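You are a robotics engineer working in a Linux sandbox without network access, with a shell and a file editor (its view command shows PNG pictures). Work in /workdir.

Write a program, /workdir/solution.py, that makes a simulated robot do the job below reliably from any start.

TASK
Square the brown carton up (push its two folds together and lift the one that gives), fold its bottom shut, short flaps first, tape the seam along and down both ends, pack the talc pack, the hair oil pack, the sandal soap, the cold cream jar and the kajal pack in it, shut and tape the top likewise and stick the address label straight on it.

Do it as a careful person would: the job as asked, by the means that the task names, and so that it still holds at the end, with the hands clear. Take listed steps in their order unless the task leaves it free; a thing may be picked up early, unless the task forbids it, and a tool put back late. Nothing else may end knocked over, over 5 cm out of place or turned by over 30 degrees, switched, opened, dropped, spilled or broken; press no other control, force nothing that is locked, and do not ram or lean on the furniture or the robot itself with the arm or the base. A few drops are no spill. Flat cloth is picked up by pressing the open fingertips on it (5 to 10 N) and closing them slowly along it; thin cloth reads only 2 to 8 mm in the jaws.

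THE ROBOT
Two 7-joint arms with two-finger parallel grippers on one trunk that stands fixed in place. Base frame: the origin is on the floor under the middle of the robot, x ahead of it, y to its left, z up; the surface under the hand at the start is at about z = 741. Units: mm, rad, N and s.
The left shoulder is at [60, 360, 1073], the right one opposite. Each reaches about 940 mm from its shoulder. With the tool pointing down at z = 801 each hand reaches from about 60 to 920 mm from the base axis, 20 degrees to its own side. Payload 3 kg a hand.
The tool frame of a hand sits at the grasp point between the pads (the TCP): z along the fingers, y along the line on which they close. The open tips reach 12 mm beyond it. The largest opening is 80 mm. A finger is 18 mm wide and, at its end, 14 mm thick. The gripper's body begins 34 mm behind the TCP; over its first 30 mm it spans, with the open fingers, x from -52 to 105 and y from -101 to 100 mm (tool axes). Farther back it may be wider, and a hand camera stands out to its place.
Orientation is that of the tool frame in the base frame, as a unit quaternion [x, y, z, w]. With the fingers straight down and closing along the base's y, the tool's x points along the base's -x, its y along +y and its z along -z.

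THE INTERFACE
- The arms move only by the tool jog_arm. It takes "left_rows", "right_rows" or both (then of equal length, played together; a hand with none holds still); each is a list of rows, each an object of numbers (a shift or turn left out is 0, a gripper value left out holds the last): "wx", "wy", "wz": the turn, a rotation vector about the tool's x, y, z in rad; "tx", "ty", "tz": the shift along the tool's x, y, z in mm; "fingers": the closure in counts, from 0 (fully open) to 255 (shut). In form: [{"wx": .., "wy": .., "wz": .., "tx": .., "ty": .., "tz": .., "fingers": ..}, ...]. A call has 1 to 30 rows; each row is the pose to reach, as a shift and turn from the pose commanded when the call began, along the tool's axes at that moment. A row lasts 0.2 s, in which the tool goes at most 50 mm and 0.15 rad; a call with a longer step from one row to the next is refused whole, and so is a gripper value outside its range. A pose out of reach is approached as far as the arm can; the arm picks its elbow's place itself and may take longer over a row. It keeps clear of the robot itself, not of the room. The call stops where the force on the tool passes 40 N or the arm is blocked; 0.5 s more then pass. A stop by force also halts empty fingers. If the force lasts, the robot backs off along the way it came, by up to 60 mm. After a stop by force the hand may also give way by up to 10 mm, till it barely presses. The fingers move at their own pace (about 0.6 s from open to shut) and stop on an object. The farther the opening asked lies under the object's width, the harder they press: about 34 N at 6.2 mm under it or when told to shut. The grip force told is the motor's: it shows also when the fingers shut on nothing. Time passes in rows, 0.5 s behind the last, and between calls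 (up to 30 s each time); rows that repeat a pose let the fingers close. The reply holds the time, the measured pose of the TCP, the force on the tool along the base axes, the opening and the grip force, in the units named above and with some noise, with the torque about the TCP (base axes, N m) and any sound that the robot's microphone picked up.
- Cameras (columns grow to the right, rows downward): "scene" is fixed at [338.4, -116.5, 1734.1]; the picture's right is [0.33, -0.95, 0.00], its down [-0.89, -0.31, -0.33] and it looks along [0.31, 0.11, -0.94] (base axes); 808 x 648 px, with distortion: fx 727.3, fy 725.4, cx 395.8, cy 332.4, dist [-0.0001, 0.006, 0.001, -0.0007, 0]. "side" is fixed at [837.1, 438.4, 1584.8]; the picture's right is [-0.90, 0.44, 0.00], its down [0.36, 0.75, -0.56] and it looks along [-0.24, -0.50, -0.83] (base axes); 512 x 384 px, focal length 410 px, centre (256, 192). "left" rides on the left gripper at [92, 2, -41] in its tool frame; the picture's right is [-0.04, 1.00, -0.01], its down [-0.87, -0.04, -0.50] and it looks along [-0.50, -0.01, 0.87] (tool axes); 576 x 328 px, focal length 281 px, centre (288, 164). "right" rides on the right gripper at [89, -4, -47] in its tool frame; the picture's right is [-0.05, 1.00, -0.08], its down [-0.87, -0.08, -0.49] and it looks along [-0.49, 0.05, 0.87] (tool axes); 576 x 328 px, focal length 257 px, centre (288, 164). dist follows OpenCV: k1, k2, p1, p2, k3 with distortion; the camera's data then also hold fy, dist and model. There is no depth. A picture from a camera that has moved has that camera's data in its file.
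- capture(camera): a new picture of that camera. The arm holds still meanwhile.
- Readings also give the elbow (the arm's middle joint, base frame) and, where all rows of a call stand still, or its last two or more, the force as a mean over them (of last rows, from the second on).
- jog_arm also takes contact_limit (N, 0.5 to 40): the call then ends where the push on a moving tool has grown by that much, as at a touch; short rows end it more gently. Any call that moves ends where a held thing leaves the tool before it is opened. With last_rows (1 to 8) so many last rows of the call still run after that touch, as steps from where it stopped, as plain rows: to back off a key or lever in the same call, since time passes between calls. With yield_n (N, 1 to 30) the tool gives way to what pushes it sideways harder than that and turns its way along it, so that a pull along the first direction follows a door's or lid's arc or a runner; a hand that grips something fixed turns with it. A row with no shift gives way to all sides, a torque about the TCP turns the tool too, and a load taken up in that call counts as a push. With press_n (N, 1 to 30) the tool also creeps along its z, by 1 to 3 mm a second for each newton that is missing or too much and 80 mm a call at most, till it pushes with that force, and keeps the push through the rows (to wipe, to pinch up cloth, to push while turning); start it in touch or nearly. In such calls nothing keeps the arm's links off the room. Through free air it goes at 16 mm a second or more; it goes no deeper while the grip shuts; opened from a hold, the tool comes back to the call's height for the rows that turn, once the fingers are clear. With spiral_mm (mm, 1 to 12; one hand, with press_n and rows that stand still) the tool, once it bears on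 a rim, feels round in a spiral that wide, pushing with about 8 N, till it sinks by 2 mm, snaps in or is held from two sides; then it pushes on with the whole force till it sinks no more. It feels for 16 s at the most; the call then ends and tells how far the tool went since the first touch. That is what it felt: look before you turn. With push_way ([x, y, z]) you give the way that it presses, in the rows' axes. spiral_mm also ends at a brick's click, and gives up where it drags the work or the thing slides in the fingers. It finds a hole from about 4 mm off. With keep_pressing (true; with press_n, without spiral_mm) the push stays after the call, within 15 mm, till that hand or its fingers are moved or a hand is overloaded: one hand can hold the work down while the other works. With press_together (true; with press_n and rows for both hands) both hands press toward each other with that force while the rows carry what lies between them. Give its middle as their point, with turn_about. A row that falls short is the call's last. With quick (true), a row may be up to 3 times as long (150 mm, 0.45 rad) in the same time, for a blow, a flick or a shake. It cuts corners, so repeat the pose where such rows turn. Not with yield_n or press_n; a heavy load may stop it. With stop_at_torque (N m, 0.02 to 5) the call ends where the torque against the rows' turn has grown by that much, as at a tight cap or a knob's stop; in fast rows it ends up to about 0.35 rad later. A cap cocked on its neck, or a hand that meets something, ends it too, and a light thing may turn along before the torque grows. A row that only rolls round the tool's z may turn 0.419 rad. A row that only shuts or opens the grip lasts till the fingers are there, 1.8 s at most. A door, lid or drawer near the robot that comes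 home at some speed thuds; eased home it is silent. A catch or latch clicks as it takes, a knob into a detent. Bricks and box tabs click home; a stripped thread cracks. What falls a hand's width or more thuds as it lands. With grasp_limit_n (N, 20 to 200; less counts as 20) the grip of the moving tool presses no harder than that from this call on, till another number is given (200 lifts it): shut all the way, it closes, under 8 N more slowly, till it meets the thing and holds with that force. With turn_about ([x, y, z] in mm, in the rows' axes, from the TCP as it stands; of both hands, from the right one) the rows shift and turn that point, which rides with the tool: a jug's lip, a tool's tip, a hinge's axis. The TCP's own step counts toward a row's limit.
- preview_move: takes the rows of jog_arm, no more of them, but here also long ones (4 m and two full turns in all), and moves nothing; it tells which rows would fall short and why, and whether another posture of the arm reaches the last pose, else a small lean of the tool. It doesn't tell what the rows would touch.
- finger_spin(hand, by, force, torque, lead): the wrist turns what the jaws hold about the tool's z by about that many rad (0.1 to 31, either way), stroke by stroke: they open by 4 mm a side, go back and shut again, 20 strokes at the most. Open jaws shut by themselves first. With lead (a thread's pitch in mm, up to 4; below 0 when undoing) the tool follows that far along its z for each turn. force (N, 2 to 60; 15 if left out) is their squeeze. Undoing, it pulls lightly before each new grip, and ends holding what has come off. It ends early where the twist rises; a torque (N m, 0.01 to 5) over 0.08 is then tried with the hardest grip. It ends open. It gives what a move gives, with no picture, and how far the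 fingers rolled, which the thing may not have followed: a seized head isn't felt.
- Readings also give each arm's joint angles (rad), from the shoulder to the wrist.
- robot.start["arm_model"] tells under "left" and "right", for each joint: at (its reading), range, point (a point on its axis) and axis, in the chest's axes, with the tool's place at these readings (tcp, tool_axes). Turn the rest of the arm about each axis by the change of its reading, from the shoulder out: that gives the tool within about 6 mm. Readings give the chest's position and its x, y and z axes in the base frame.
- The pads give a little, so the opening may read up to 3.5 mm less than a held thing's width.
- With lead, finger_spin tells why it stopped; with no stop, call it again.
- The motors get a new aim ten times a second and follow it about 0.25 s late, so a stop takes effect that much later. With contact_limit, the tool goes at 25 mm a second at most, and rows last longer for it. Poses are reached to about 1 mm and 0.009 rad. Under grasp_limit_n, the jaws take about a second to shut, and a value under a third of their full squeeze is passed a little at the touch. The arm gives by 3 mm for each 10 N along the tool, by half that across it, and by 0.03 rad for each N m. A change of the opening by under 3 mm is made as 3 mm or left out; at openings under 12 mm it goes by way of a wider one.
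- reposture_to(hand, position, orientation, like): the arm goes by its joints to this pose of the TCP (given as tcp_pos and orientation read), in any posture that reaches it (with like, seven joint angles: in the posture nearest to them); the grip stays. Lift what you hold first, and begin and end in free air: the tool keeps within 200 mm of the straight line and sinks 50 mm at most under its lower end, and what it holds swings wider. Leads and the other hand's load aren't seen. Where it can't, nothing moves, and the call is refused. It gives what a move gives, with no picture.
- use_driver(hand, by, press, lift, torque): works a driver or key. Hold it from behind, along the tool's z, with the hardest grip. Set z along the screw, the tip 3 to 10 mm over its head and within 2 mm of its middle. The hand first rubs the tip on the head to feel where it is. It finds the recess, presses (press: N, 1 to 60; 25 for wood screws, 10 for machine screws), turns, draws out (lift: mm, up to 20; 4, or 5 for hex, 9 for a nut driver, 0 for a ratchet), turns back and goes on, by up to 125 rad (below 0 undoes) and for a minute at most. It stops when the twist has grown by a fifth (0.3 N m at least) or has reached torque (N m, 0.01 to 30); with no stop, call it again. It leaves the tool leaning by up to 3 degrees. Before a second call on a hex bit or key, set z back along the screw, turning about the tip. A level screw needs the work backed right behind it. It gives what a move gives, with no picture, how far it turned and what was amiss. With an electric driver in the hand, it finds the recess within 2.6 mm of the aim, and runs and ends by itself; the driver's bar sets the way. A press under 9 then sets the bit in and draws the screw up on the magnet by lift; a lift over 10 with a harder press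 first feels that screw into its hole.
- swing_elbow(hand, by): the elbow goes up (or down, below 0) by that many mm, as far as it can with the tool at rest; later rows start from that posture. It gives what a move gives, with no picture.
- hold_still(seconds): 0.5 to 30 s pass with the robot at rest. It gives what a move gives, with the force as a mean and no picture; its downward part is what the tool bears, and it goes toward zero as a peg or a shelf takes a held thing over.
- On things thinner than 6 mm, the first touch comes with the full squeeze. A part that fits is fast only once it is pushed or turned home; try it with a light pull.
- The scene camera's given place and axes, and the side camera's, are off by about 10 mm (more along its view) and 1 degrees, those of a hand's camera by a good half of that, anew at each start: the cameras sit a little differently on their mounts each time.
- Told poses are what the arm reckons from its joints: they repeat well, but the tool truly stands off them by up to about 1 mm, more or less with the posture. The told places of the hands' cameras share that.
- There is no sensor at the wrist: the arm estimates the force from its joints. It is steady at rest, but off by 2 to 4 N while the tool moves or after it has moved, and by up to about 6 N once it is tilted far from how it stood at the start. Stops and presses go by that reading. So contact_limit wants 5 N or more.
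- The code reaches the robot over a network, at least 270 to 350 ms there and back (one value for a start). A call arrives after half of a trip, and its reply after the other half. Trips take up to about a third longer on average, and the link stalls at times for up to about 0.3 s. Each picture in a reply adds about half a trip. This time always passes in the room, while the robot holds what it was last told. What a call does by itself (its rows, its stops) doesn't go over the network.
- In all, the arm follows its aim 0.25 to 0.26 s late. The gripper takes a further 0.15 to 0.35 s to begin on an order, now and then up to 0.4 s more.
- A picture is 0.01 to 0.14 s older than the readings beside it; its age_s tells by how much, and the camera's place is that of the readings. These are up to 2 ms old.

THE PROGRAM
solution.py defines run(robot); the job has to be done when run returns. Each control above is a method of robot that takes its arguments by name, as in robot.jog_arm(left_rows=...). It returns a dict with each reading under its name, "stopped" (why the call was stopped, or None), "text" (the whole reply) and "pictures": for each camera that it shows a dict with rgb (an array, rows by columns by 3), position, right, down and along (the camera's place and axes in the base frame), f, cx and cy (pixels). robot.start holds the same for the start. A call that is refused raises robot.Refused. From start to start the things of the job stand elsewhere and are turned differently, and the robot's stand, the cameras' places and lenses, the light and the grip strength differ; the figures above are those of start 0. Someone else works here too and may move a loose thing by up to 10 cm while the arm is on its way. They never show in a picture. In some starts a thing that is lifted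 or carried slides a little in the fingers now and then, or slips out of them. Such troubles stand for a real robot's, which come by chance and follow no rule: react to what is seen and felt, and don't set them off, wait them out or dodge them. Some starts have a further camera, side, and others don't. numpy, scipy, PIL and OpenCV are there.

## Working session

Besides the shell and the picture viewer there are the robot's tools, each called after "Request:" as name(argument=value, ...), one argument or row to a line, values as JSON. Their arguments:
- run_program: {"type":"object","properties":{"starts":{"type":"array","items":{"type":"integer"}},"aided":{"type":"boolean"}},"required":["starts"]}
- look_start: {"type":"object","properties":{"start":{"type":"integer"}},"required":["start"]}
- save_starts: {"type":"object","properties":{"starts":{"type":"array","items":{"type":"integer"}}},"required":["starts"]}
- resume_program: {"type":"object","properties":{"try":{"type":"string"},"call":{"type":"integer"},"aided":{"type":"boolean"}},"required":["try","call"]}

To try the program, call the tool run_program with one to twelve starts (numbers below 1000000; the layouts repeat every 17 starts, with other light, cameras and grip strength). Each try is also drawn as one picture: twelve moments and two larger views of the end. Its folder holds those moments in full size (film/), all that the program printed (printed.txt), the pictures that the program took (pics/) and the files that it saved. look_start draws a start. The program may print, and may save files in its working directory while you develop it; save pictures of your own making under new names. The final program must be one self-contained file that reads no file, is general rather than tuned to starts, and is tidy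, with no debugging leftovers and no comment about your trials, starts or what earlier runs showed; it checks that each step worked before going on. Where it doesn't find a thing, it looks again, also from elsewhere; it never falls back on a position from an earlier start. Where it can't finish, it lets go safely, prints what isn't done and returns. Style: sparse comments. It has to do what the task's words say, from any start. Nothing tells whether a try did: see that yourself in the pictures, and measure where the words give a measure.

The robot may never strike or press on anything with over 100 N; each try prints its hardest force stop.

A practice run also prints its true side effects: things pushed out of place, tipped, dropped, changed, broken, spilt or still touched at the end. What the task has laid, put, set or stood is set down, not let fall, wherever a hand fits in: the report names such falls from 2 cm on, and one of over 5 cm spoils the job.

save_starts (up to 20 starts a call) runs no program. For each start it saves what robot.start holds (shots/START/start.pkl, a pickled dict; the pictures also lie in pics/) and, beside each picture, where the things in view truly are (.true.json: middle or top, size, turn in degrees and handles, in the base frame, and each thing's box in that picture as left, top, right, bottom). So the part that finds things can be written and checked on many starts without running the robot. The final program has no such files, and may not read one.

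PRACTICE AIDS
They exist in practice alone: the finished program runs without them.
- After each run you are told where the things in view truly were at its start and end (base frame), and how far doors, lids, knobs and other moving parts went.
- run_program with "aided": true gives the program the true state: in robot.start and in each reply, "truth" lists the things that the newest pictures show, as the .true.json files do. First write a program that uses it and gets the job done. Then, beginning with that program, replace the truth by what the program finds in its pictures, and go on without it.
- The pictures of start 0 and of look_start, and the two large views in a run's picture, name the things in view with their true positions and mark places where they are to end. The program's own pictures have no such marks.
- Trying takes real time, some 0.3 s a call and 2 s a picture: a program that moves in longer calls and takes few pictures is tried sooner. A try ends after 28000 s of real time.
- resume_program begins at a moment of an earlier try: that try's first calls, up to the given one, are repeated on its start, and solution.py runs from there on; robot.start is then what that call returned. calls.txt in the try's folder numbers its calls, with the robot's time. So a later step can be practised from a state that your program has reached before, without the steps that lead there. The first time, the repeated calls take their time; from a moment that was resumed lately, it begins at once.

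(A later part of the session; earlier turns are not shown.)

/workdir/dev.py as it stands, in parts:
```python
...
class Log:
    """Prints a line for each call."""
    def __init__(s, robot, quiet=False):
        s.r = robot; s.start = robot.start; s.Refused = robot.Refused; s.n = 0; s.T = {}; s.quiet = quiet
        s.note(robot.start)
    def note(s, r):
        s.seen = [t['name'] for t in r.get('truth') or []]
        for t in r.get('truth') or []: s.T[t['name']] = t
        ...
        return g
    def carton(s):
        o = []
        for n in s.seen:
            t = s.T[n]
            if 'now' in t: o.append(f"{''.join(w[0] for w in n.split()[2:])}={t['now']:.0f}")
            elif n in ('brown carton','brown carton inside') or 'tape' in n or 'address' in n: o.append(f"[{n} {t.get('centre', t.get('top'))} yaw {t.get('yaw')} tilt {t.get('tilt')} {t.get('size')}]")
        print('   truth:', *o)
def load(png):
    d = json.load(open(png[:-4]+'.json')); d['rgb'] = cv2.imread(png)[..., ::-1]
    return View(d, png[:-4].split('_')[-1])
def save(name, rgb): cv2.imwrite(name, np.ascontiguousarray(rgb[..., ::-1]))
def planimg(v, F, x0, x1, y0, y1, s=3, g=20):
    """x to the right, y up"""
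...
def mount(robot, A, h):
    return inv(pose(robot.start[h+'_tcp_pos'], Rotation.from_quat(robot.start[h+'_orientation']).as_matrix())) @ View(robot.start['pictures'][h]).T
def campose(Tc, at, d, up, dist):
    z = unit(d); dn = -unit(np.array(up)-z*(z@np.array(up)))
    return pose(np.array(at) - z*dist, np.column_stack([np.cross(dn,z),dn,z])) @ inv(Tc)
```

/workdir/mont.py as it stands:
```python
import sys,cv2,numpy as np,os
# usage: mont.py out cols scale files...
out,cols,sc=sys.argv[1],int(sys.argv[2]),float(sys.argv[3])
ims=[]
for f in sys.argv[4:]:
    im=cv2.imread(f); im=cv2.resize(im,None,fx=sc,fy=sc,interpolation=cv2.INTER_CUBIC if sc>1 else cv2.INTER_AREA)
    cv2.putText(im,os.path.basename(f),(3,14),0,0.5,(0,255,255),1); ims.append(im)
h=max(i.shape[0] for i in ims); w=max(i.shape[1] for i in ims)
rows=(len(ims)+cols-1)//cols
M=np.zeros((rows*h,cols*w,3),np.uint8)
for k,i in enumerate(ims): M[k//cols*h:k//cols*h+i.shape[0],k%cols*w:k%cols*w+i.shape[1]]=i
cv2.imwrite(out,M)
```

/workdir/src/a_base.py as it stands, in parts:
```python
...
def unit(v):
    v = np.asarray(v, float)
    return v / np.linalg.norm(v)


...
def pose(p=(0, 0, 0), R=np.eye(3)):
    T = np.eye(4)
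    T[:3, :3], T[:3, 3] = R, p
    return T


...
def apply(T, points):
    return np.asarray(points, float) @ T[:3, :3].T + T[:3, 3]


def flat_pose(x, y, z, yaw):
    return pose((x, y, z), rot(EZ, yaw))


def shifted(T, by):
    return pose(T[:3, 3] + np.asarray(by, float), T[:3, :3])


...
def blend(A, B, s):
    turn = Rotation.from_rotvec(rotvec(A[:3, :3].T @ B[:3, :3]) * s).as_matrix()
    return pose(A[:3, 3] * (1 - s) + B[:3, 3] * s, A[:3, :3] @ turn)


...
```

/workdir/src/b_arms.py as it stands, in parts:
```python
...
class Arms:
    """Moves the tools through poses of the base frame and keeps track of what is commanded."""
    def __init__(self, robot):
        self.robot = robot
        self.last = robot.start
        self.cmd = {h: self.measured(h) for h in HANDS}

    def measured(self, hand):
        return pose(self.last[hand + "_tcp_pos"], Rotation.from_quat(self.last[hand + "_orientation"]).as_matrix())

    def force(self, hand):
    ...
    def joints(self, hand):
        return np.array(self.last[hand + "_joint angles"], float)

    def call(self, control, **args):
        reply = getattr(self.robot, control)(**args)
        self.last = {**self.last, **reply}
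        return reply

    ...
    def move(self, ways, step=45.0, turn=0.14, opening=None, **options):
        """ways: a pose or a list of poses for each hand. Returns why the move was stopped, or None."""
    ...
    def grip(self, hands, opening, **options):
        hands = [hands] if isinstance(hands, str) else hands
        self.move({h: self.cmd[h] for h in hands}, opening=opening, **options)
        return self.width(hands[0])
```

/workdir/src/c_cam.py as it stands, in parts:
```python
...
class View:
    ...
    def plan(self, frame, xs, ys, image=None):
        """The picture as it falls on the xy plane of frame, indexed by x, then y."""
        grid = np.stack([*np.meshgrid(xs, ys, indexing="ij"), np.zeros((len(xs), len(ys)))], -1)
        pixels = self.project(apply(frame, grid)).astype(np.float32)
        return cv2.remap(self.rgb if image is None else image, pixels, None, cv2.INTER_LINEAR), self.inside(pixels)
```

Request:
run_program(
  starts=[13],
  aided=true,
)

```text
start 13: the program ran to its end; ended at 27 s after 15 calls; force stops 0; side effects: none; picture: runs/004_start13/film.png
truly, at the start (base frame, mm): brown carton middle [754.0, -189.0, 735.0], turned -78.0 degrees; talc pack middle [846.0, -1.0, 747.0], turned -8.0 degrees; brown carton inside top [713.0, -198.0, 811.0], turned -78.0 degrees; hair oil pack middle [584.0, 14.0, 750.0], turned 125.0 degrees; sandal soap middle [597.0, 115.0, 746.0], turned 62.0 degrees; cold cream jar middle [683.0, 210.0, 751.0], turned -65.0 degrees; kajal pack middle [746.0, -17.0, 742.0], turned -84.0 degrees; address label middle [827.0, 122.0, 808.0], turned -84.0 degrees; brown carton front bottom flap middle [670.0, -207.0, 735.0], turned to 0.0 degrees (shut 90.0, open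 0.0); brown carton left bottom flap middle [666.0, -172.0, 741.0], turned to 0.0 degrees (shut 90.0, open 0.0); brown carton back bottom flap middle [701.0, -353.0, 744.0], turned to 0.0 degrees (shut 90.0, open 0.0); brown carton right bottom flap middle [712.0, -387.0, 737.0], turned to -0.0 degrees (shut 90.0, open 0.0); label feeder middle [853.0, 125.0, 770.0], turned -84.0 degrees; brown carton left wall middle [747.0, -155.0, 741.0], turned to 2.0 degrees (shut 90.0, open 0.0); brown carton back wall middle [785.0, -336.0, 744.0], turned to 178.0 degrees (shut 90.0, open 0.0); brown carton left top flap middle [828.0, -138.0, 741.0], turned to 0.0 degrees (shut 90.0, open 0.0)
truly, at the end (base frame, mm): brown carton middle [754.0, -189.0, 735.0], turned -78.0 degrees; talc pack middle [846.0, -1.0, 747.0], turned -8.0 degrees; brown carton inside top [713.0, -198.0, 811.0], turned -78.0 degrees; hair oil pack middle [584.0, 14.0, 750.0], turned 125.0 degrees; sandal soap middle [597.0, 115.0, 746.0], turned 62.0 degrees; cold cream jar middle [683.0, 210.0, 751.0], turned -65.0 degrees; kajal pack middle [746.0, -17.0, 742.0], turned -84.0 degrees; address label middle [827.0, 122.0, 808.0], turned -84.0 degrees; brown carton left bottom flap middle [666.0, -172.0, 741.0], turned to 0.0 degrees (shut 90.0, open 0.0); brown carton front bottom flap middle [670.0, -207.0, 735.0], turned to 0.0 degrees (shut 90.0, open 0.0); brown carton left wall middle [747.0, -155.0, 741.0], turned to 2.0 degrees (shut 90.0, open 0.0); brown carton back bottom flap middle [701.0, -353.0, 744.0], turned to 0.0 degrees (shut 90.0, open 0.0); brown carton back wall middle [785.0, -336.0, 744.0], turned to 178.0 degrees (shut 90.0, open 0.0); brown carton left top flap middle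 [828.0, -138.0, 741.0], turned to 0.0 degrees (shut 90.0, open 0.0); brown carton front top flap middle [839.0, -171.0, 735.0], turned to 0.0 degrees (shut 90.0, open 0.0); label feeder middle [853.0, 125.0, 770.0], turned -84.0 degrees
truly, parts that move: brown carton front bottom flap turns from 90 (shut) to 0 (open) degrees: 0 at the start, 0 to 0 on the way, 0 at the end; brown carton left bottom flap turns from 90 (shut) to 0 (open) degrees: 0 at the start, 0 to 0 on the way, 0 at the end; brown carton back bottom flap turns from 90 (shut) to 0 (open) degrees: 0 at the start, 0 to 0 on the way, 0 at the end; brown carton right bottom flap turns from 90 (shut) to 0 (open) degrees: -0 at the start, -0 to -0 on the way, -0 at the end; brown carton left wall turns from 90 (shut) to 0 (open) degrees: 2 at the start, 2 to 2 on the way, 2 at the end; brown carton back wall turns from 90 (shut) to 0 (open) degrees: 178 at the start, 178 to 178 on the way, 178 at the end; brown carton left top flap turns from 90 (shut) to 0 (open) degrees: 0 at the start, 0 to 0 on the way, 0 at the end; brown carton back top flap turns from 90 (shut) to 0 (open) degrees: 0 at the start, 0 to 0 on the way, 0 at the end
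0 mm and 0.017 rad)
  [4] 7.6 jog_arm  R [ 811.8 -654.7  874.1] F[-0.3  1.  -0.6] w0.0  
27.6
  [5] 8.7 jog_arm  R [ 811.7 -654.5  873.2] F[-0.8  0.4 -0.6] w0.0  right hand out of reach, approached as far as the arm can: row 1 (row 1: the arm is stretched; short by 11.0 mm and 0.017 rad)
  [6] 10.5 hold_still  L [552.1 129.6 970.5] F[ 0.  -0.2 -0.9] w80.0 R [ 811.7 -654.6  873.3] F[-0.7  0.5 -0.7] w0.0  
[0.03, -0.07, 0.07] 27.2
  [7] None capture right  taken
   truth: [brown carton [754.0, -189.0, 735.0] yaw -78.0 tilt 0 [220.0, 96.0, 4.0]] [brown carton inside [713.0, -198.0, 811.0] yaw -78.0 tilt None [208.0, 138.0]] [address label [827.0, 122.0, 808.0] yaw -84.0 tilt 0 [76.0, 114.0, 0.0]] [red tape gun [831.0, -618.0, 762.0] yaw 63.0 tilt 0 [307.0, 125.0, 58.0]] rw=2 rbf=-0 rtf=-0 bw=178 bbf=0 btf=0
  [8] 15.9 jog_arm  R [ 560.6 -185.4  859.6] F[ 1.8 -2.1  1. ] w0.0  
  [9] 18.9 jog_arm  L [579.5 -29.2 967.2] F[ 1.9 -0.6 -0.9] w80.0  left hand out of reach, approached as far as the arm can: row 10 (row 10: the arm would meet the other arm; short by 10.0 mm and 0.07 rad)
  [10] None capture left  taken
   truth: [brown carton [754.0, -189.0, 735.0] yaw -78.0 tilt 0 [220.0, 96.0, 4.0]] [brown carton inside [713.0, -198.0, 811.0] yaw -78.0 tilt None [208.0, 138.0]] [address label [827.0, 122.0, 808.0] yaw -84.0 tilt 0 [76.0, 114.0, 0.0]] lbf=0 fbf=0 lw=2 bbf=0 rbf=-0 bw=178 ltf=0 ftf=0
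  [11] 21.6 jog_arm  L [586.9  -8.8 946.9] F[ 1.6  0.5 -0.9] w80.0  
  [12] None capture left  taken
   truth: [brown carton [754.0, -189.0, 735.0] yaw -78.0 tilt 0 [220.0, 96.0, 4.0]] [brown carton inside [713.0, -198.0, 811.0] yaw -78.0 tilt None [208.0, 138.0]] [address label [827.0, 122.0, 808.0] yaw -84.0 tilt 0 [76.0, 114.0, 0.0]] lbf=0 fbf=0 lw=2 bbf=0 rbf=-0 bw=178 ltf=0 ftf=0
  [13] 25.5 jog_arm  L [589.3  41.3 926.1] F[-0.3 -1.  -0.5] w80.0  
  [14] None capture left  taken
   truth: [brown carton [754.0, -189.0, 735.0] yaw -78.0 tilt 0 [220.0, 96.0, 4.0]] [brown carton inside [713.0, -198.0, 811.0] yaw -78.0 tilt None [208.0, 138.0]] [address label [827.0, 122.0, 808.0] yaw -84.0 tilt 0 [76.0, 114.0, 0.0]] lbf=0 fbf=0 lw=2 bbf=0 rbf=-0 bw=178 ltf=0 ftf=0
  [15] None capture right  taken
   truth: [brown carton [754.0, -189.0, 735.0] yaw -78.0 tilt 0 [220.0, 96.0, 4.0]] [brown carton inside [713.0, -198.0, 811.0] yaw -78.0 tilt None [208.0, 138.0]] [address label [827.0, 122.0, 808.0] yaw -84.0 tilt 0 [76.0, 114.0, 0.0]] lbf=0 fbf=0 lw=2 bbf=0 bw=178 ltf=0 ftf=0
```

```bash
cd /workdir; R=$(ls -d runs/*|tail -1); python3 mont.py v/a.png 3 1 $(ls $R/pics/*.png | tail -n +5)
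```

```text
(no output)
```

View /workdir/v/a.png

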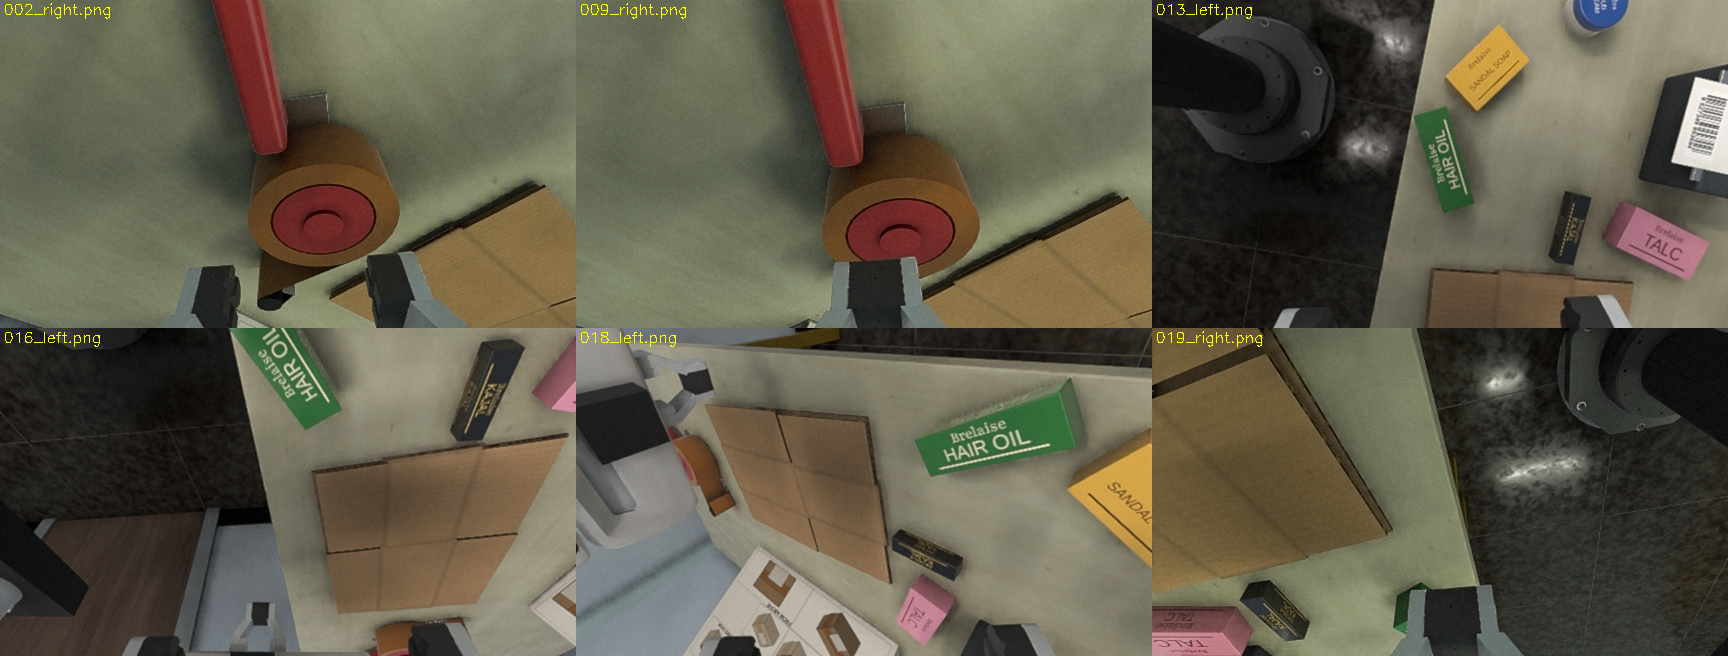

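```bash
cd /workdir; cat > src/a_kin.py <<'E'


class Chain:
    """One arm's joints, to foresee what it can reach."""

    def __init__(self, model, chest):
        self.zero = np.array(model["at"])
        self.low, self.high = np.array(model["range"]).T
        self.points = apply(chest, model["point"])
        self.axes = np.array([chest[:3, :3] @ unit(a) for a in model["axis"]])
        self.skew = np.array([np.cross(np.eye(3), a) for a in self.axes])
        self.skew2 = self.skew @ self.skew
        self.tool = chest @ pose(model["tcp"], Rotation.from_matrix(np.array(model["tool_axes"]).T).as_matrix())
        self.shoulder = self.points[0]
        self.low[3] = max(self.low[3], 0.55)

    def forward(self, q):
        d = (q - self.zero)[:, None, None]
        turns = np.eye(3) + np.sin(d) * self.skew + (1 - np.cos(d)) * self.skew2
        R, p = np.eye(3), np.zeros(3)
        points, axes = np.empty((7, 3)), np.empty((7, 3))
        for i in range(7):
            points[i], axes[i] = R @ self.points[i] + p, R @ self.axes[i]
            R = R @ turns[i]
            p = points[i] - R @ self.points[i]
        return pose(p, R) @ self.tool, points, axes

    def solve(self, goal, q, steps=25):
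        """Joint angles near q for that pose, and by how many mm they miss it."""
        q = q.copy()
        for k in range(steps + 1):
            T, points, axes = self.forward(q)
            error = np.r_[(goal[:3, 3] - T[:3, 3]) / 300, cv2.Rodrigues(goal[:3, :3] @ T[:3, :3].T)[0][:, 0]]
            miss = 300 * np.linalg.norm(error)
            if k == steps or (miss < 0.5 and k >= 2):
                return q, miss
            J = np.vstack([np.cross(axes, T[:3, 3] - points).T / 300, axes.T])
            back = J.T @ np.linalg.inv(J @ J.T + 0.002 * np.eye(6))
            ease = 0.3 * (np.maximum(self.low + 0.5 - q, 0) - np.maximum(q - self.high + 0.5, 0))
            dq = back @ error + (ease - back @ (J @ ease)) * (k < steps - 5)
            q = np.clip(q + dq / max(1.0, np.abs(dq).max() / 0.3), self.low, self.high)

    def follow(self, q, poses):
        """The posture at the end of the way, and the least room (rad) to a joint's end on it; below 0 if it fails."""
        room, here = 9.0, self.forward(q)[0]
        for goal in poses:
            d, a = gap(here, goal)
            n = int(max(d / 80, a / 0.3)) + 1
            for i in range(n):
                q, miss = self.solve(blend(here, goal, (i + 1) / n), q)
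                if miss > 1.5:
                    return q, -miss
                room = min(room, np.minimum(q - self.low, self.high - q).min())
            here = goal
        return q, room
E
python3 - <<'E'
s=open('/workdir/src/b_arms.py').read()
s=s.replace('''for h in HANDS}

    def measured''','''for h in HANDS}
        chest = pose(self.last["chest position"], np.array(self.last["chest axes"]).T)
        self.chain = {h: Chain(self.last["arm_model"][h], chest) for h in HANDS}

    def measured''')
open('/workdir/src/b_arms.py','w').write(s)
s=open('/workdir/dev.py').read()
s=s.replace("s.r = robot; s.start = robot.start;","s.r = robot; s.start = robot.start;\n        if 'arm_model' not in s.start: s.start = {**s.start, 'arm_model': pickle.load(open('/workdir/shots/0/start.pkl','rb'))['arm_model']}\n        if 'left_tcp_pos' not in s.start: s.start = {**s.start, **robot.hold_still(seconds=0.5)}\n       ")
s=s.replace("elif n in ('brown carton','brown carton inside') or 'tape' in n or 'address' in n: o.append(f\"[{n} {t.get('centre', t.get('top'))} yaw {t.get('yaw')} tilt {t.get('tilt')} {t.get('size')}]\")","elif n in ('brown carton',) or 'tape' in n or n in more: o.append(f\"[{n} {t.get('centre', t.get('top'))} yaw {t.get('yaw')} tilt {t.get('tilt')} {t.get('handles','')}]\")").replace("def carton(s):","def carton(s, *more):")
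s+='''
class Fake:
    def __init__(s,i): s.start=pickle.load(open(f'/workdir/shots/{i}/start.pkl','rb'))
def truth0(i):
    T={}
    for f in glob.glob(f'/workdir/shots/{i}/pics/*.true.json'):
        for t in json.load(open(f))['things']: T[t['name']]=t
    return T
'''
open('/workdir/dev.py','w').write(s)
from dev import *
A=Arms(Fake(13)); C=A.chain['right']
print(C.forward(np.array([-0.04, 0.806, 0.024, 1.724, -0.021, 0.607, -0.215]))[0])
G = flat_pose(804,-709,762,63)
for x in (20,45):
  for lean in (0,5,10,15,20,30):
    H = pose((x,0,-2), rot(EY,-lean)@aim(-EZ,-EX)); t=time.time()
    print(x,lean,C.follow(A.joints('right'),[shifted(G@H,(0,0,100)),G@H]),time.time()-t)
E
cat > solution.py <<'E'
import sys; sys.path.insert(0,'/workdir')
from dev import *
def run(robot):
    robot = Log(robot); A = Arms(robot)
    Tc = mount(robot, A, 'left')
    G = flat_pose(804,-709,762,63)
    H = pose((45,0,-2), rot(EY,-20)@aim(-EZ,-EX))
    assert not A.move({'right': [shifted(G@H,(0,0,120)), shifted(G@H,(0,0,50))]}, opening=45)
    A.call('capture', camera='right')
    A.move({'right': G@H}, contact_limit=8)
    A.grip('right', 0); print(A.last['right_grip_force'])
    A.move({'right': shifted(A.cmd['right'],(0,0,100))}, step=15)
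    r=A.call('hold_still', seconds=1); print(r['right_ft_torque'], r['right_grip_force'])
    A.call('capture', camera='right'); robot.carton()
    G2 = flat_pose(560,-230,860,90)
    A.move({'right': G2@H}, step=30)
    nose = apply(G2,(215,-25,0))
    for d,x,dist in (((0,-.25,-1),(0,1,0),150),((0.0,-1.0,-1),(0,1,0),150),((1,-0.8,-1),(-1,0,0),150)):
        A.move({'left': campose(Tc,nose,d,x,dist)})
        A.call('capture', camera='left')
    A.call('capture', camera='scene'); robot.carton()
E
```

```text
[[  -1.    -0.2    0.   722.1]
 [  -0.2    1.     0.  -371. ]
 [  -0.     0.    -1.   758.8]
 [   0.     0.     0.     1. ]]
20 0 (array([-0.4,  1.4, -0. ,  0.6,  0. ,  1.5, -1.5]), np.float64(-191.88936172682293)) 0.005587339401245117
20 5 (array([-0.4,  1.4,  0.1,  0.6,  0. ,  1.4, -1.5]), np.float64(-189.07751104020366)) 0.005153179168701172
20 10 (array([-0.5,  1.5,  0.1,  0.6,  0.1,  1.4, -1.6]), np.float64(-187.8035317750672)) 0.0051500797271728516
20 15 (array([-0.5,  1.5,  0.2,  0.6,  0.1,  1.4, -1.6]), np.float64(-187.8682187733196)) 0.005176544189453125
20 20 (array([-0.5,  1.5,  0.2,  0.6,  0.1,  1.4, -1.6]), np.float64(-189.3185322434937)) 0.005190372467041016
20 30 (array([-0.6,  1.4,  0.3,  0.6,  0.2,  1.4, -1.7]), np.float64(-70.24431948520362)) 0.007765769958496094
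45 0 (array([-0.4,  1.5, -0. ,  0.6,  0. ,  1.5, -1.5]), np.float64(-198.83031477834916)) 0.005213499069213867
45 5 (array([-0.4,  1.5,  0.1,  0.6,  0. ,  1.4, -1.5]), np.float64(-193.74431116120476)) 0.005150318145751953
45 10 (array([-0.4,  1.5,  0.1,  0.6,  0.1,  1.4, -1.5]), np.float64(-190.4484145995377)) 0.005025625228881836
45 15 (array([-0.5,  1.5,  0.2,  0.6,  0.1,  1.4, -1.6]), np.float64(-188.77606363903752)) 0.005061149597167969
45 20 (array([-0.5,  1.5,  0.2,  0.6,  0.1,  1.4, -1.6]), np.float64(-188.52330133689432)) 0.005042552947998047
45 30 (array([-0.6,  1.4,  0.3,  0.6,  0.2,  1.4, -1.7]), np.float64(-58.21452126211765)) 0.005156517028808594
```

```bash
cd /workdir; python3 - <<'E'
s=open('/workdir/src/a_kin.py').read()
a=s.index("            back = J.T"); b=s.index("            q = np.clip(q + dq")
s=s[:a]+'''            ease = 0.3 * (np.maximum(self.low + 0.5 - q, 0) - np.maximum(q - self.high + 0.5, 0)) * (k < steps - 8)
            for _ in range(2):
                back = J.T @ np.linalg.inv(J @ J.T + 0.002 * np.eye(6))
                dq = back @ error + ease - back @ (J @ ease)
                ended = ((q <= self.low) & (dq < 0)) | ((q >= self.high) & (dq > 0))
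                if not ended.any():
                    break
                J[:, ended] = 0
'''+s[b:]
open('/workdir/src/a_kin.py','w').write(s)
from dev import *
A=Arms(Fake(13)); C=A.chain['right']
G = flat_pose(804,-709,762,63)
for x in (45,):
  for lean in (0,5,8,10,15):
    H = pose((x,0,-2), rot(EX,-lean)@aim(-EZ,-EX)); t=time.time()
    print(x,lean,C.follow(A.joints('right'),[shifted(G@H,(0,0,100)),G@H]),time.time()-t)
# rough gun places from the scene / side pictures
ims=[]
for i in range(17):
    T=truth0(i); zt=T['brown carton']['foot_top_z'][0]
    acc=None
    for c in ('left','right','side','scene'):
        v=View(Fake(i).start['pictures'][c]); im,ok=v.plan(flat_pose(0,0,zt+20,0),np.arange(1250,400,-3.),np.arange(600,-900,-3.))
        acc=im if acc is None else np.where(ok[...,None],im,acc)
    acc=np.ascontiguousarray(acc)
    for y in (360,-360): cv2.circle(acc,(int((600-y)/3),int((1250-60)/3)),int(803/3),(0,255,255),1)
    cv2.putText(acc,str(i),(5,20),0,0.7,(255,0,0),2); ims.append(acc)
ims=ims[:13]+ims[14:]
save('v/a.png',np.vstack([np.hstack(ims[r*4:r*4+4]) for r in range(4)]))
E
sed -i 's/rot(EY,-20)@aim/rot(EX,-10)@aim/; s/G2 = flat_pose(560,-230,860,90)/G2 = flat_pose(560,-230,860,90); H = pose((45,0,-2), aim(-EZ,-EX))/' solution.py
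```

```text
45 0 (array([-0.4,  1.3, -0. ,  0.6,  0. ,  1.3, -1.5]), np.float64(-14.657994228114381)) 0.006528139114379883
45 5 (array([-0.4,  1.4, -0. ,  0.6, -0. ,  1.1, -1.5]), np.float64(-2.5119332997634145)) 0.007610321044921875
45 8 (array([-0.4,  1.4, -0. ,  0.6, -0. ,  1. , -1.5]), np.float64(0.01764141709534861)) 0.005421638488769531
45 10 (array([-0.4,  1.3,  0. ,  0.7, -0. ,  0.9, -1.5]), np.float64(0.19671128463026144)) 0.0034575462341308594
45 15 (array([-0.4,  1.3,  0. ,  0.9, -0.1,  0.7, -1.4]), np.float64(0.3936617066360941)) 0.0033006668090820312
```

View /workdir/v/a.png

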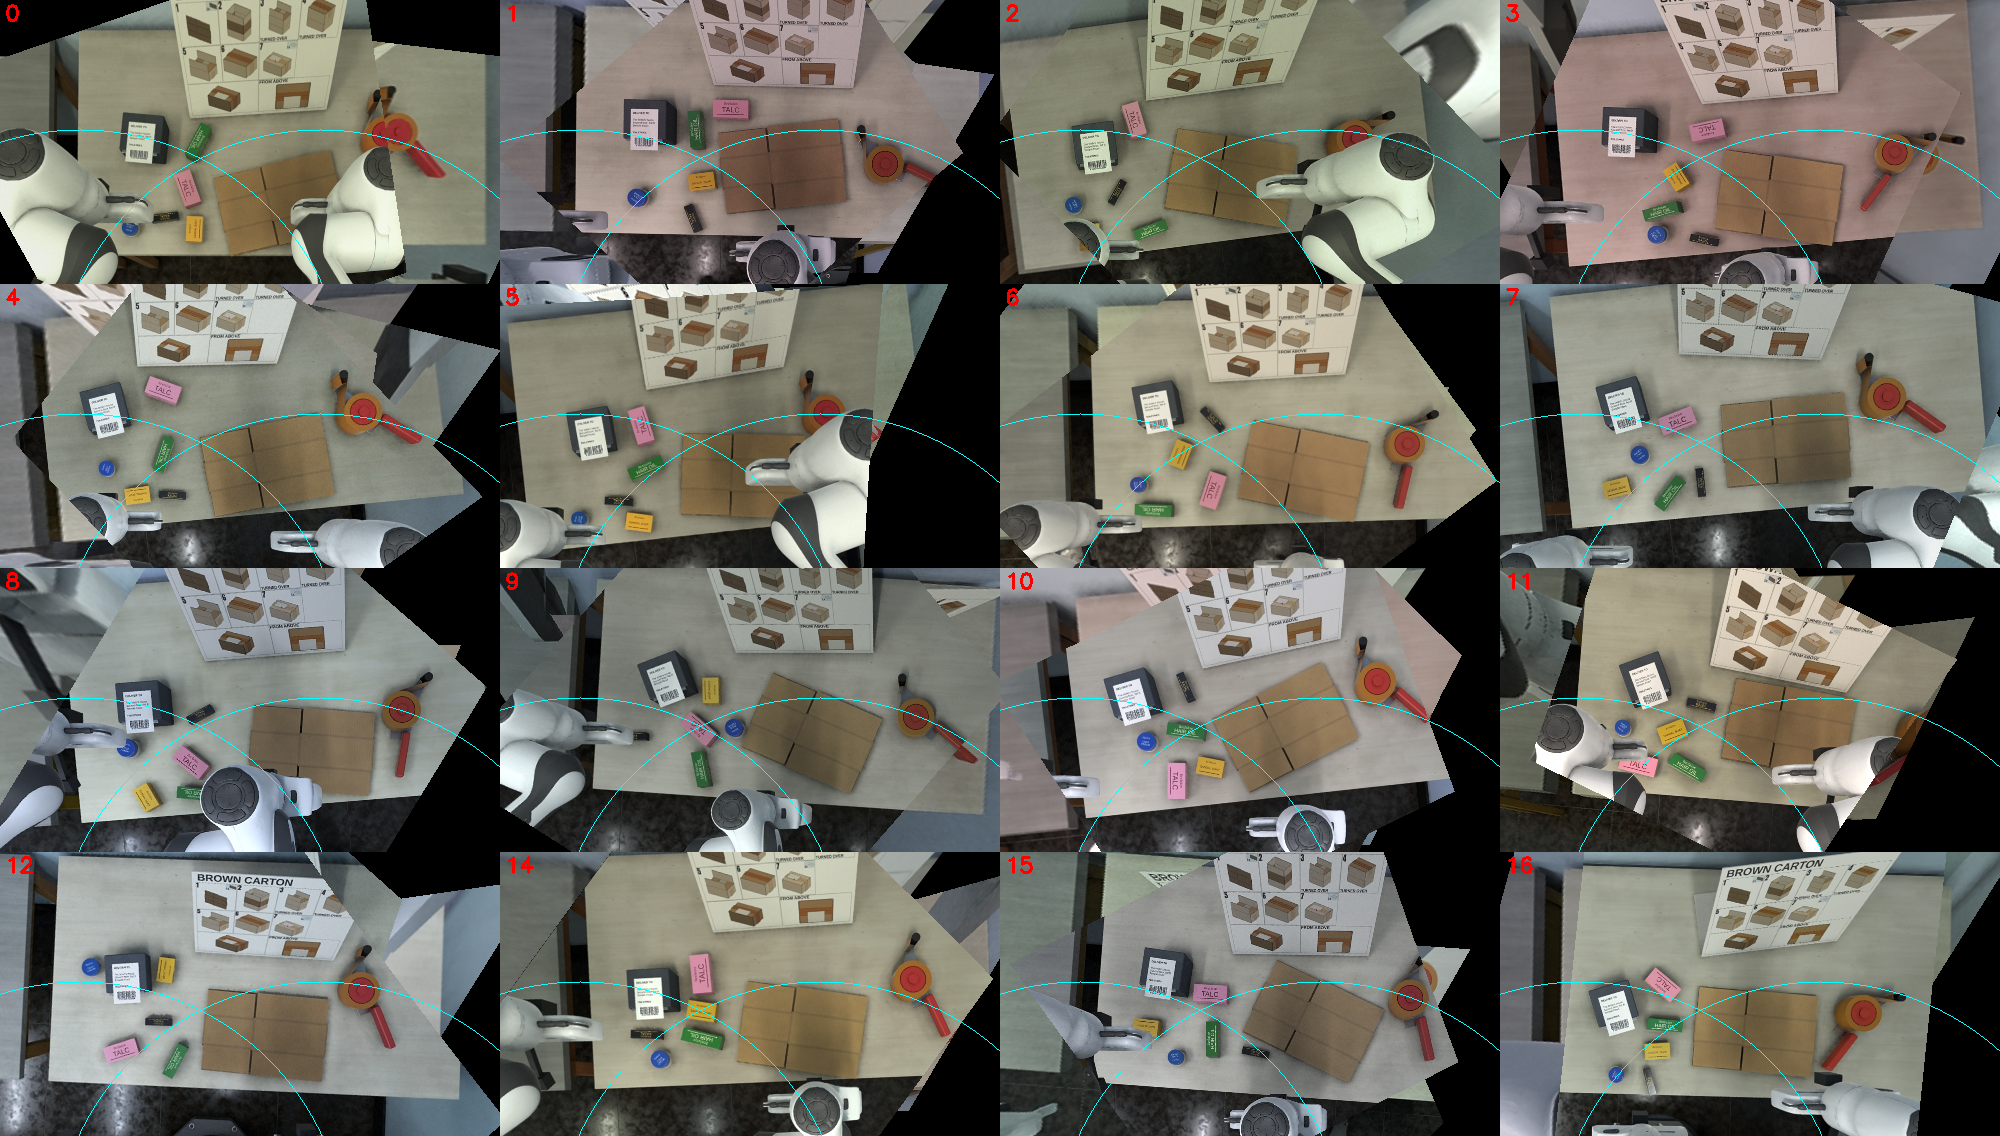

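Request:
run_program(
  starts=[13],
  aided=true,
)

```text
start 13: the program ran to its end; ended at 29 s after 15 calls; force stops 0; side effects: parcel gun is still touched; picture: runs/005_start13/film.png
truly, at the start (base frame, mm): brown carton middle [754.0, -189.0, 735.0], turned -78.0 degrees; talc pack middle [846.0, -1.0, 747.0], turned -8.0 degrees; brown carton inside top [713.0, -198.0, 811.0], turned -78.0 degrees; hair oil pack middle [584.0, 14.0, 750.0], turned 125.0 degrees; sandal soap middle [597.0, 115.0, 746.0], turned 62.0 degrees; cold cream jar middle [683.0, 210.0, 751.0], turned -65.0 degrees; kajal pack middle [746.0, -17.0, 742.0], turned -84.0 degrees; address label middle [827.0, 122.0, 808.0], turned -84.0 degrees; brown carton front bottom flap middle [670.0, -207.0, 735.0], turned to 0.0 degrees (shut 90.0, open 0.0); brown carton left bottom flap middle [666.0, -172.0, 741.0], turned to 0.0 degrees (shut 90.0, open 0.0); brown carton back bottom flap middle [701.0, -353.0, 744.0], turned to 0.0 degrees (shut 90.0, open 0.0); brown carton right bottom flap middle [712.0, -387.0, 737.0], turned to -0.0 degrees (shut 90.0, open 0.0); label feeder middle [853.0, 125.0, 770.0], turned -84.0 degrees; brown carton left wall middle [747.0, -155.0, 741.0], turned to 2.0 degrees (shut 90.0, open 0.0); brown carton back wall middle [785.0, -336.0, 744.0], turned to 178.0 degrees (shut 90.0, open 0.0); brown carton left top flap middle [828.0, -138.0, 741.0], turned to 0.0 degrees (shut 90.0, open 0.0)
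truly, at the end (base frame, mm): brown carton middle [754.0, -189.0, 735.0], turned -78.0 degrees; talc pack middle [846.0, -1.0, 747.0], turned -8.0 degrees; brown carton inside top [713.0, -198.0, 811.0], turned -78.0 degrees; hair oil pack middle [584.0, 14.0, 750.0], turned 125.0 degrees; sandal soap middle [597.0, 115.0, 746.0], turned 62.0 degrees; cold cream jar middle [683.0, 210.0, 751.0], turned -65.0 degrees; kajal pack middle [746.0, -17.0, 742.0], turned -84.0 degrees; address label middle [827.0, 122.0, 808.0], turned -84.0 degrees; red tape gun middle [542.0, -137.0, 861.0], turned 90.0 degrees; brown carton left bottom flap middle [666.0, -172.0, 741.0], turned to 0.0 degrees (shut 90.0, open 0.0); brown carton front bottom flap middle [670.0, -207.0, 735.0], turned to 0.0 degrees (shut 90.0, open 0.0); brown carton left wall middle [747.0, -155.0, 741.0], turned to 2.0 degrees (shut 90.0, open 0.0); brown carton back bottom flap middle [701.0, -353.0, 744.0], turned to 0.0 degrees (shut 90.0, open 0.0); brown carton back wall middle [785.0, -336.0, 744.0], turned to 178.0 degrees (shut 90.0, open 0.0); brown carton left top flap middle [828.0, -138.0, 741.0], turned to 0.0 degrees (shut 90.0, open 0.0); brown carton front top flap middle [839.0, -171.0, 735.0], turned to 0.0 degrees (shut 90.0, open 0.0)
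truly, parts that move: brown carton front bottom flap turns from 90 (shut) to 0 (open) degrees: 0 at the start, 0 to 0 on the way, 0 at the end; brown carton left bottom flap turns from 90 (shut) to 0 (open) degrees: 0 at the start, 0 to 0 on the way, 0 at the end; brown carton back bottom flap turns from 90 (shut) to 0 (open) degrees: 0 at the start, 0 to 0 on the way, 0 at the end; brown carton right bottom flap turns from 90 (shut) to 0 (open) degrees: -0 at the start, -0 to -0 on the way, -0 at the end; brown carton left wall turns from 90 (shut) to 0 (open) degrees: 2 at the start, 2 to 2 on the way, 2 at the end; brown carton back wall turns from 90 (shut) to 0 (open) degrees: 178 at the start, 178 to 178 on the way, 178 at the end; brown carton left top flap turns from 90 (shut) to 0 (open) degrees: 0 at the start, 0 to 0 on the way, 0 at the end; brown carton back top flap turns from 90 (shut) to 0 (open) degrees: 0 at the start, 0 to 0 on the way, 0 at the end
  [1] 3.7 jog_arm  R [ 824.9 -669.   810.1] F[-0.4 -0.2 -0.7] w45.0  
  [2] None capture right  taken
  [3] 7.1 jog_arm  R [ 824.1 -668.7  759.6] F[-0.2  0.4  0.5] w45.0  
  [4] 9.3 jog_arm  R [ 824.7 -668.5  764.9] F[ 0.4 -0.4  5.9] w22.0  
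34.2
  [5] 11.6 jog_arm  R [ 824.9 -669.1  859.8] F[ 0.6  0.  -5.5] w22.0  
  [6] 13.5 hold_still  L [552.2 129.6 970.4] F[ 0.2  0.6 -0.7] w80.0 R [ 825.  -669.1  859.5] F[ 0.6  0.3 -5. ] w22.0  
[-0.31, 0.07, 0.1] 35.0
  [7] None capture right  taken
   truth: [brown carton [754.0, -189.0, 735.0] yaw -78.0 tilt 0 ] [red tape gun [831.0, -618.0, 859.0] yaw 63.0 tilt 10 [[804.0, -709.0, 863.0]]] rw=2 rbf=-0 bw=178 bbf=0 btf=0 lbf=0
  [8] 18.7 jog_arm  R [ 559.8 -185.6  858.4] F[ 0.9 -1.5 -5.3] w22.0  
  [9] 21.9 jog_arm  L [583.9 -37.9 939.9] F[ 1.9  1.4 -2.4] w80.0  left hand out of reach, approached as far as the arm can: row 11 (row 11: the arm would meet the other arm; short by 17.0 mm and 0.14 rad)
  [10] None capture left  taken
  [11] 24.3 jog_arm  L [586.7  -9.  947.5] F[ 0.2  0.1 -0.8] w80.0  
  [12] None capture left  taken
  [13] 28.1 jog_arm  L [589.   41.2 926.9] F[-0.5 -0.6  0.6] w80.0  
  [14] None capture left  taken
  [15] None capture scene  taken
   truth: [brown carton [754.0, -189.0, 735.0] yaw -78.0 tilt 0 ] [red tape gun [542.0, -137.0, 861.0] yaw 90.0 tilt 1 [[560.0, -231.0, 862.0]]] lbf=0 fbf=0 lw=2 bbf=0 rbf=-0 bw=178 ltf=0
```

```bash
cd /workdir; R=$(ls -d runs/*|tail -1); python3 mont.py v/a.png 2 1.4 $(ls $R/pics/*left.png | tail -n 3) $(ls $R/pics/*right.png | tail -n 1)
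```

```text
(no output)
```

View /workdir/v/a.png

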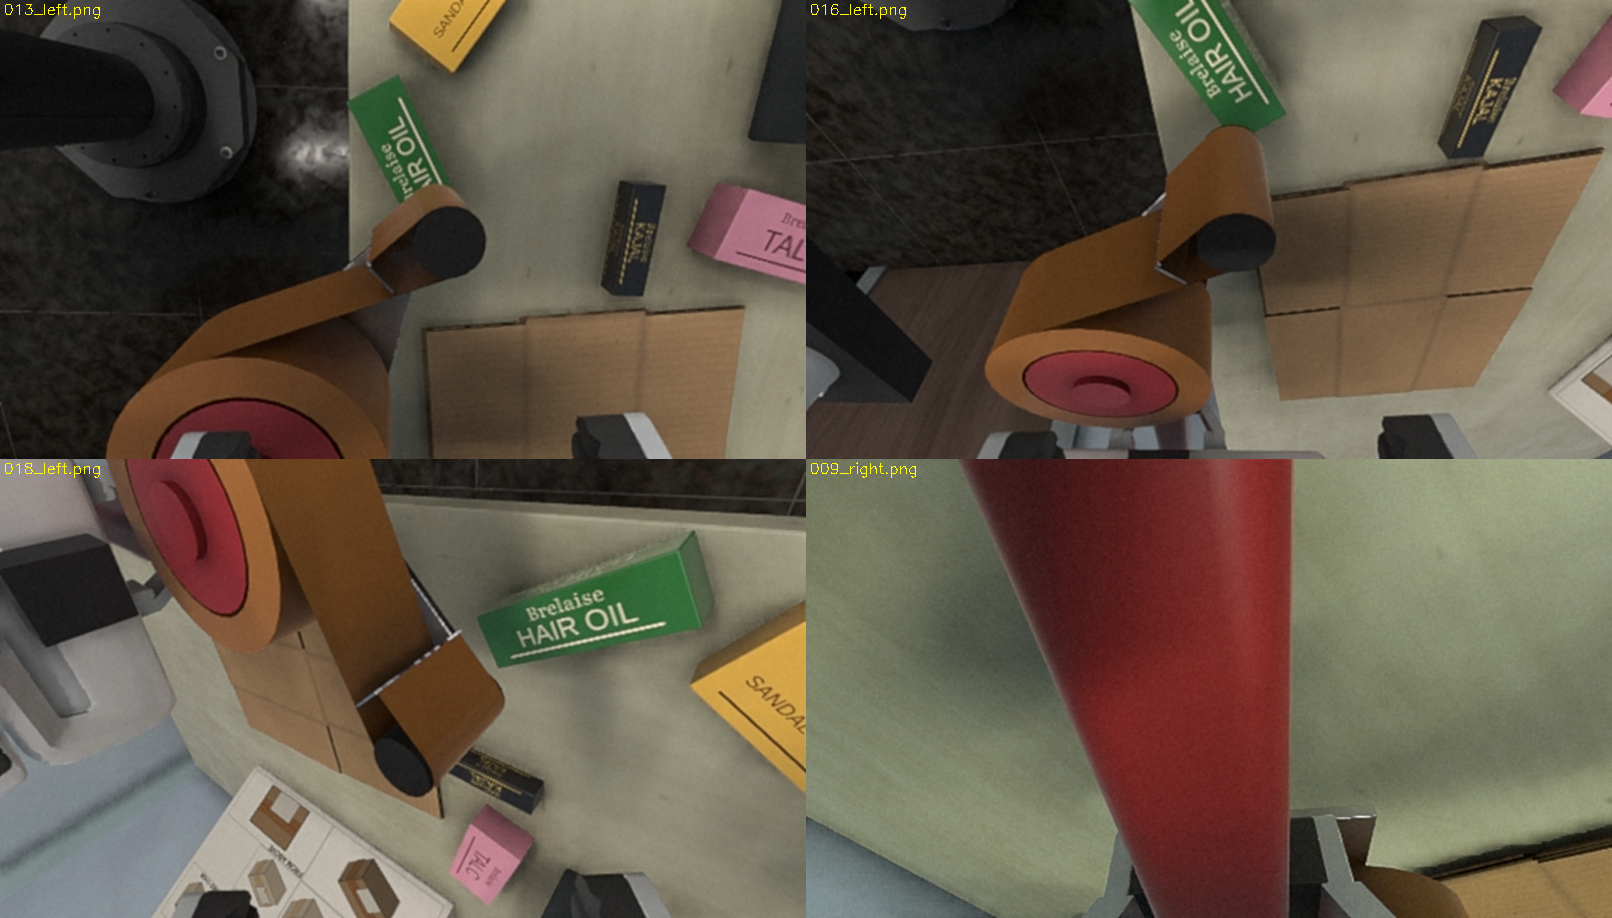

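```bash
cd /workdir; python3 - <<'E'
from dev import *
R='runs/005_start13/pics/'
save('v/a.png',np.hstack([planimg(load(R+f),flat_pose(560,-230.5,885,90),120,260,-70,70,4,10) for f in ('013_left.png','016_left.png')]))
E
cat > solution.py <<'E'
import sys; sys.path.insert(0,'/workdir')
from dev import *
def run(robot):
    robot = Log(robot); A = Arms(robot)
    t = robot.T['brown carton']; zt = t['foot_top_z'][0]
    F = flat_pose(*t['centre'][:2], zt, t['yaw']+90) @ pose((0,-75,0))
    A.move({'right': F @ pose((0,0,40),DOWN)}, opening=80)
    A.move({'right': F @ pose((0,0,10),DOWN)}, contact_limit=6)
    z = A.cmd['right'][2,3]
    A.move({'right': flat_pose(660,-290,z,0)@pose(R=DOWN)}, press_n=6, step=15, turn=.04)
    A.move({'right': shifted(A.cmd['right'],(0,0,100))})
    A.call('capture', camera='scene'); robot.carton()
    t = robot.T['brown carton']
    F = flat_pose(*t['centre'][:2], zt, t['yaw']+90) @ pose((0,-75,0))
    RL = rot(EX,-20) @ aim(-EZ, EY); RR = rot(EX,20) @ aim(-EZ, -EY)
    tip = pose((0,0,-12))
    L = lambda y,z: F@pose((0,y,z),RL)@tip
    R = lambda y,z: F@pose((0,y,z),RR)@tip
    A.move({'left': L(205,100), 'right': R(-205,100)}, opening=50)
    A.move({'left': L(205,5), 'right': R(-205,5)}, step=20)
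    A.move({'left': L(194,5), 'right': R(-194,5)}, step=3); robot.carton()
    A.move({'right': R(-184,5)}, contact_limit=6); robot.carton()
    y0 = (inv(F)@A.cmd['right']@inv(tip))[1,3]; print(y0)
    for a in (5,10,20,30):
        A.move({'right': R(y0+150*(1-np.cos(rad(a))),5+150*np.sin(rad(a)))}, step=4); robot.carton()
    A.call('capture', camera='side')
    A.call('capture', camera='right')
E
```

```text
(no output)
```

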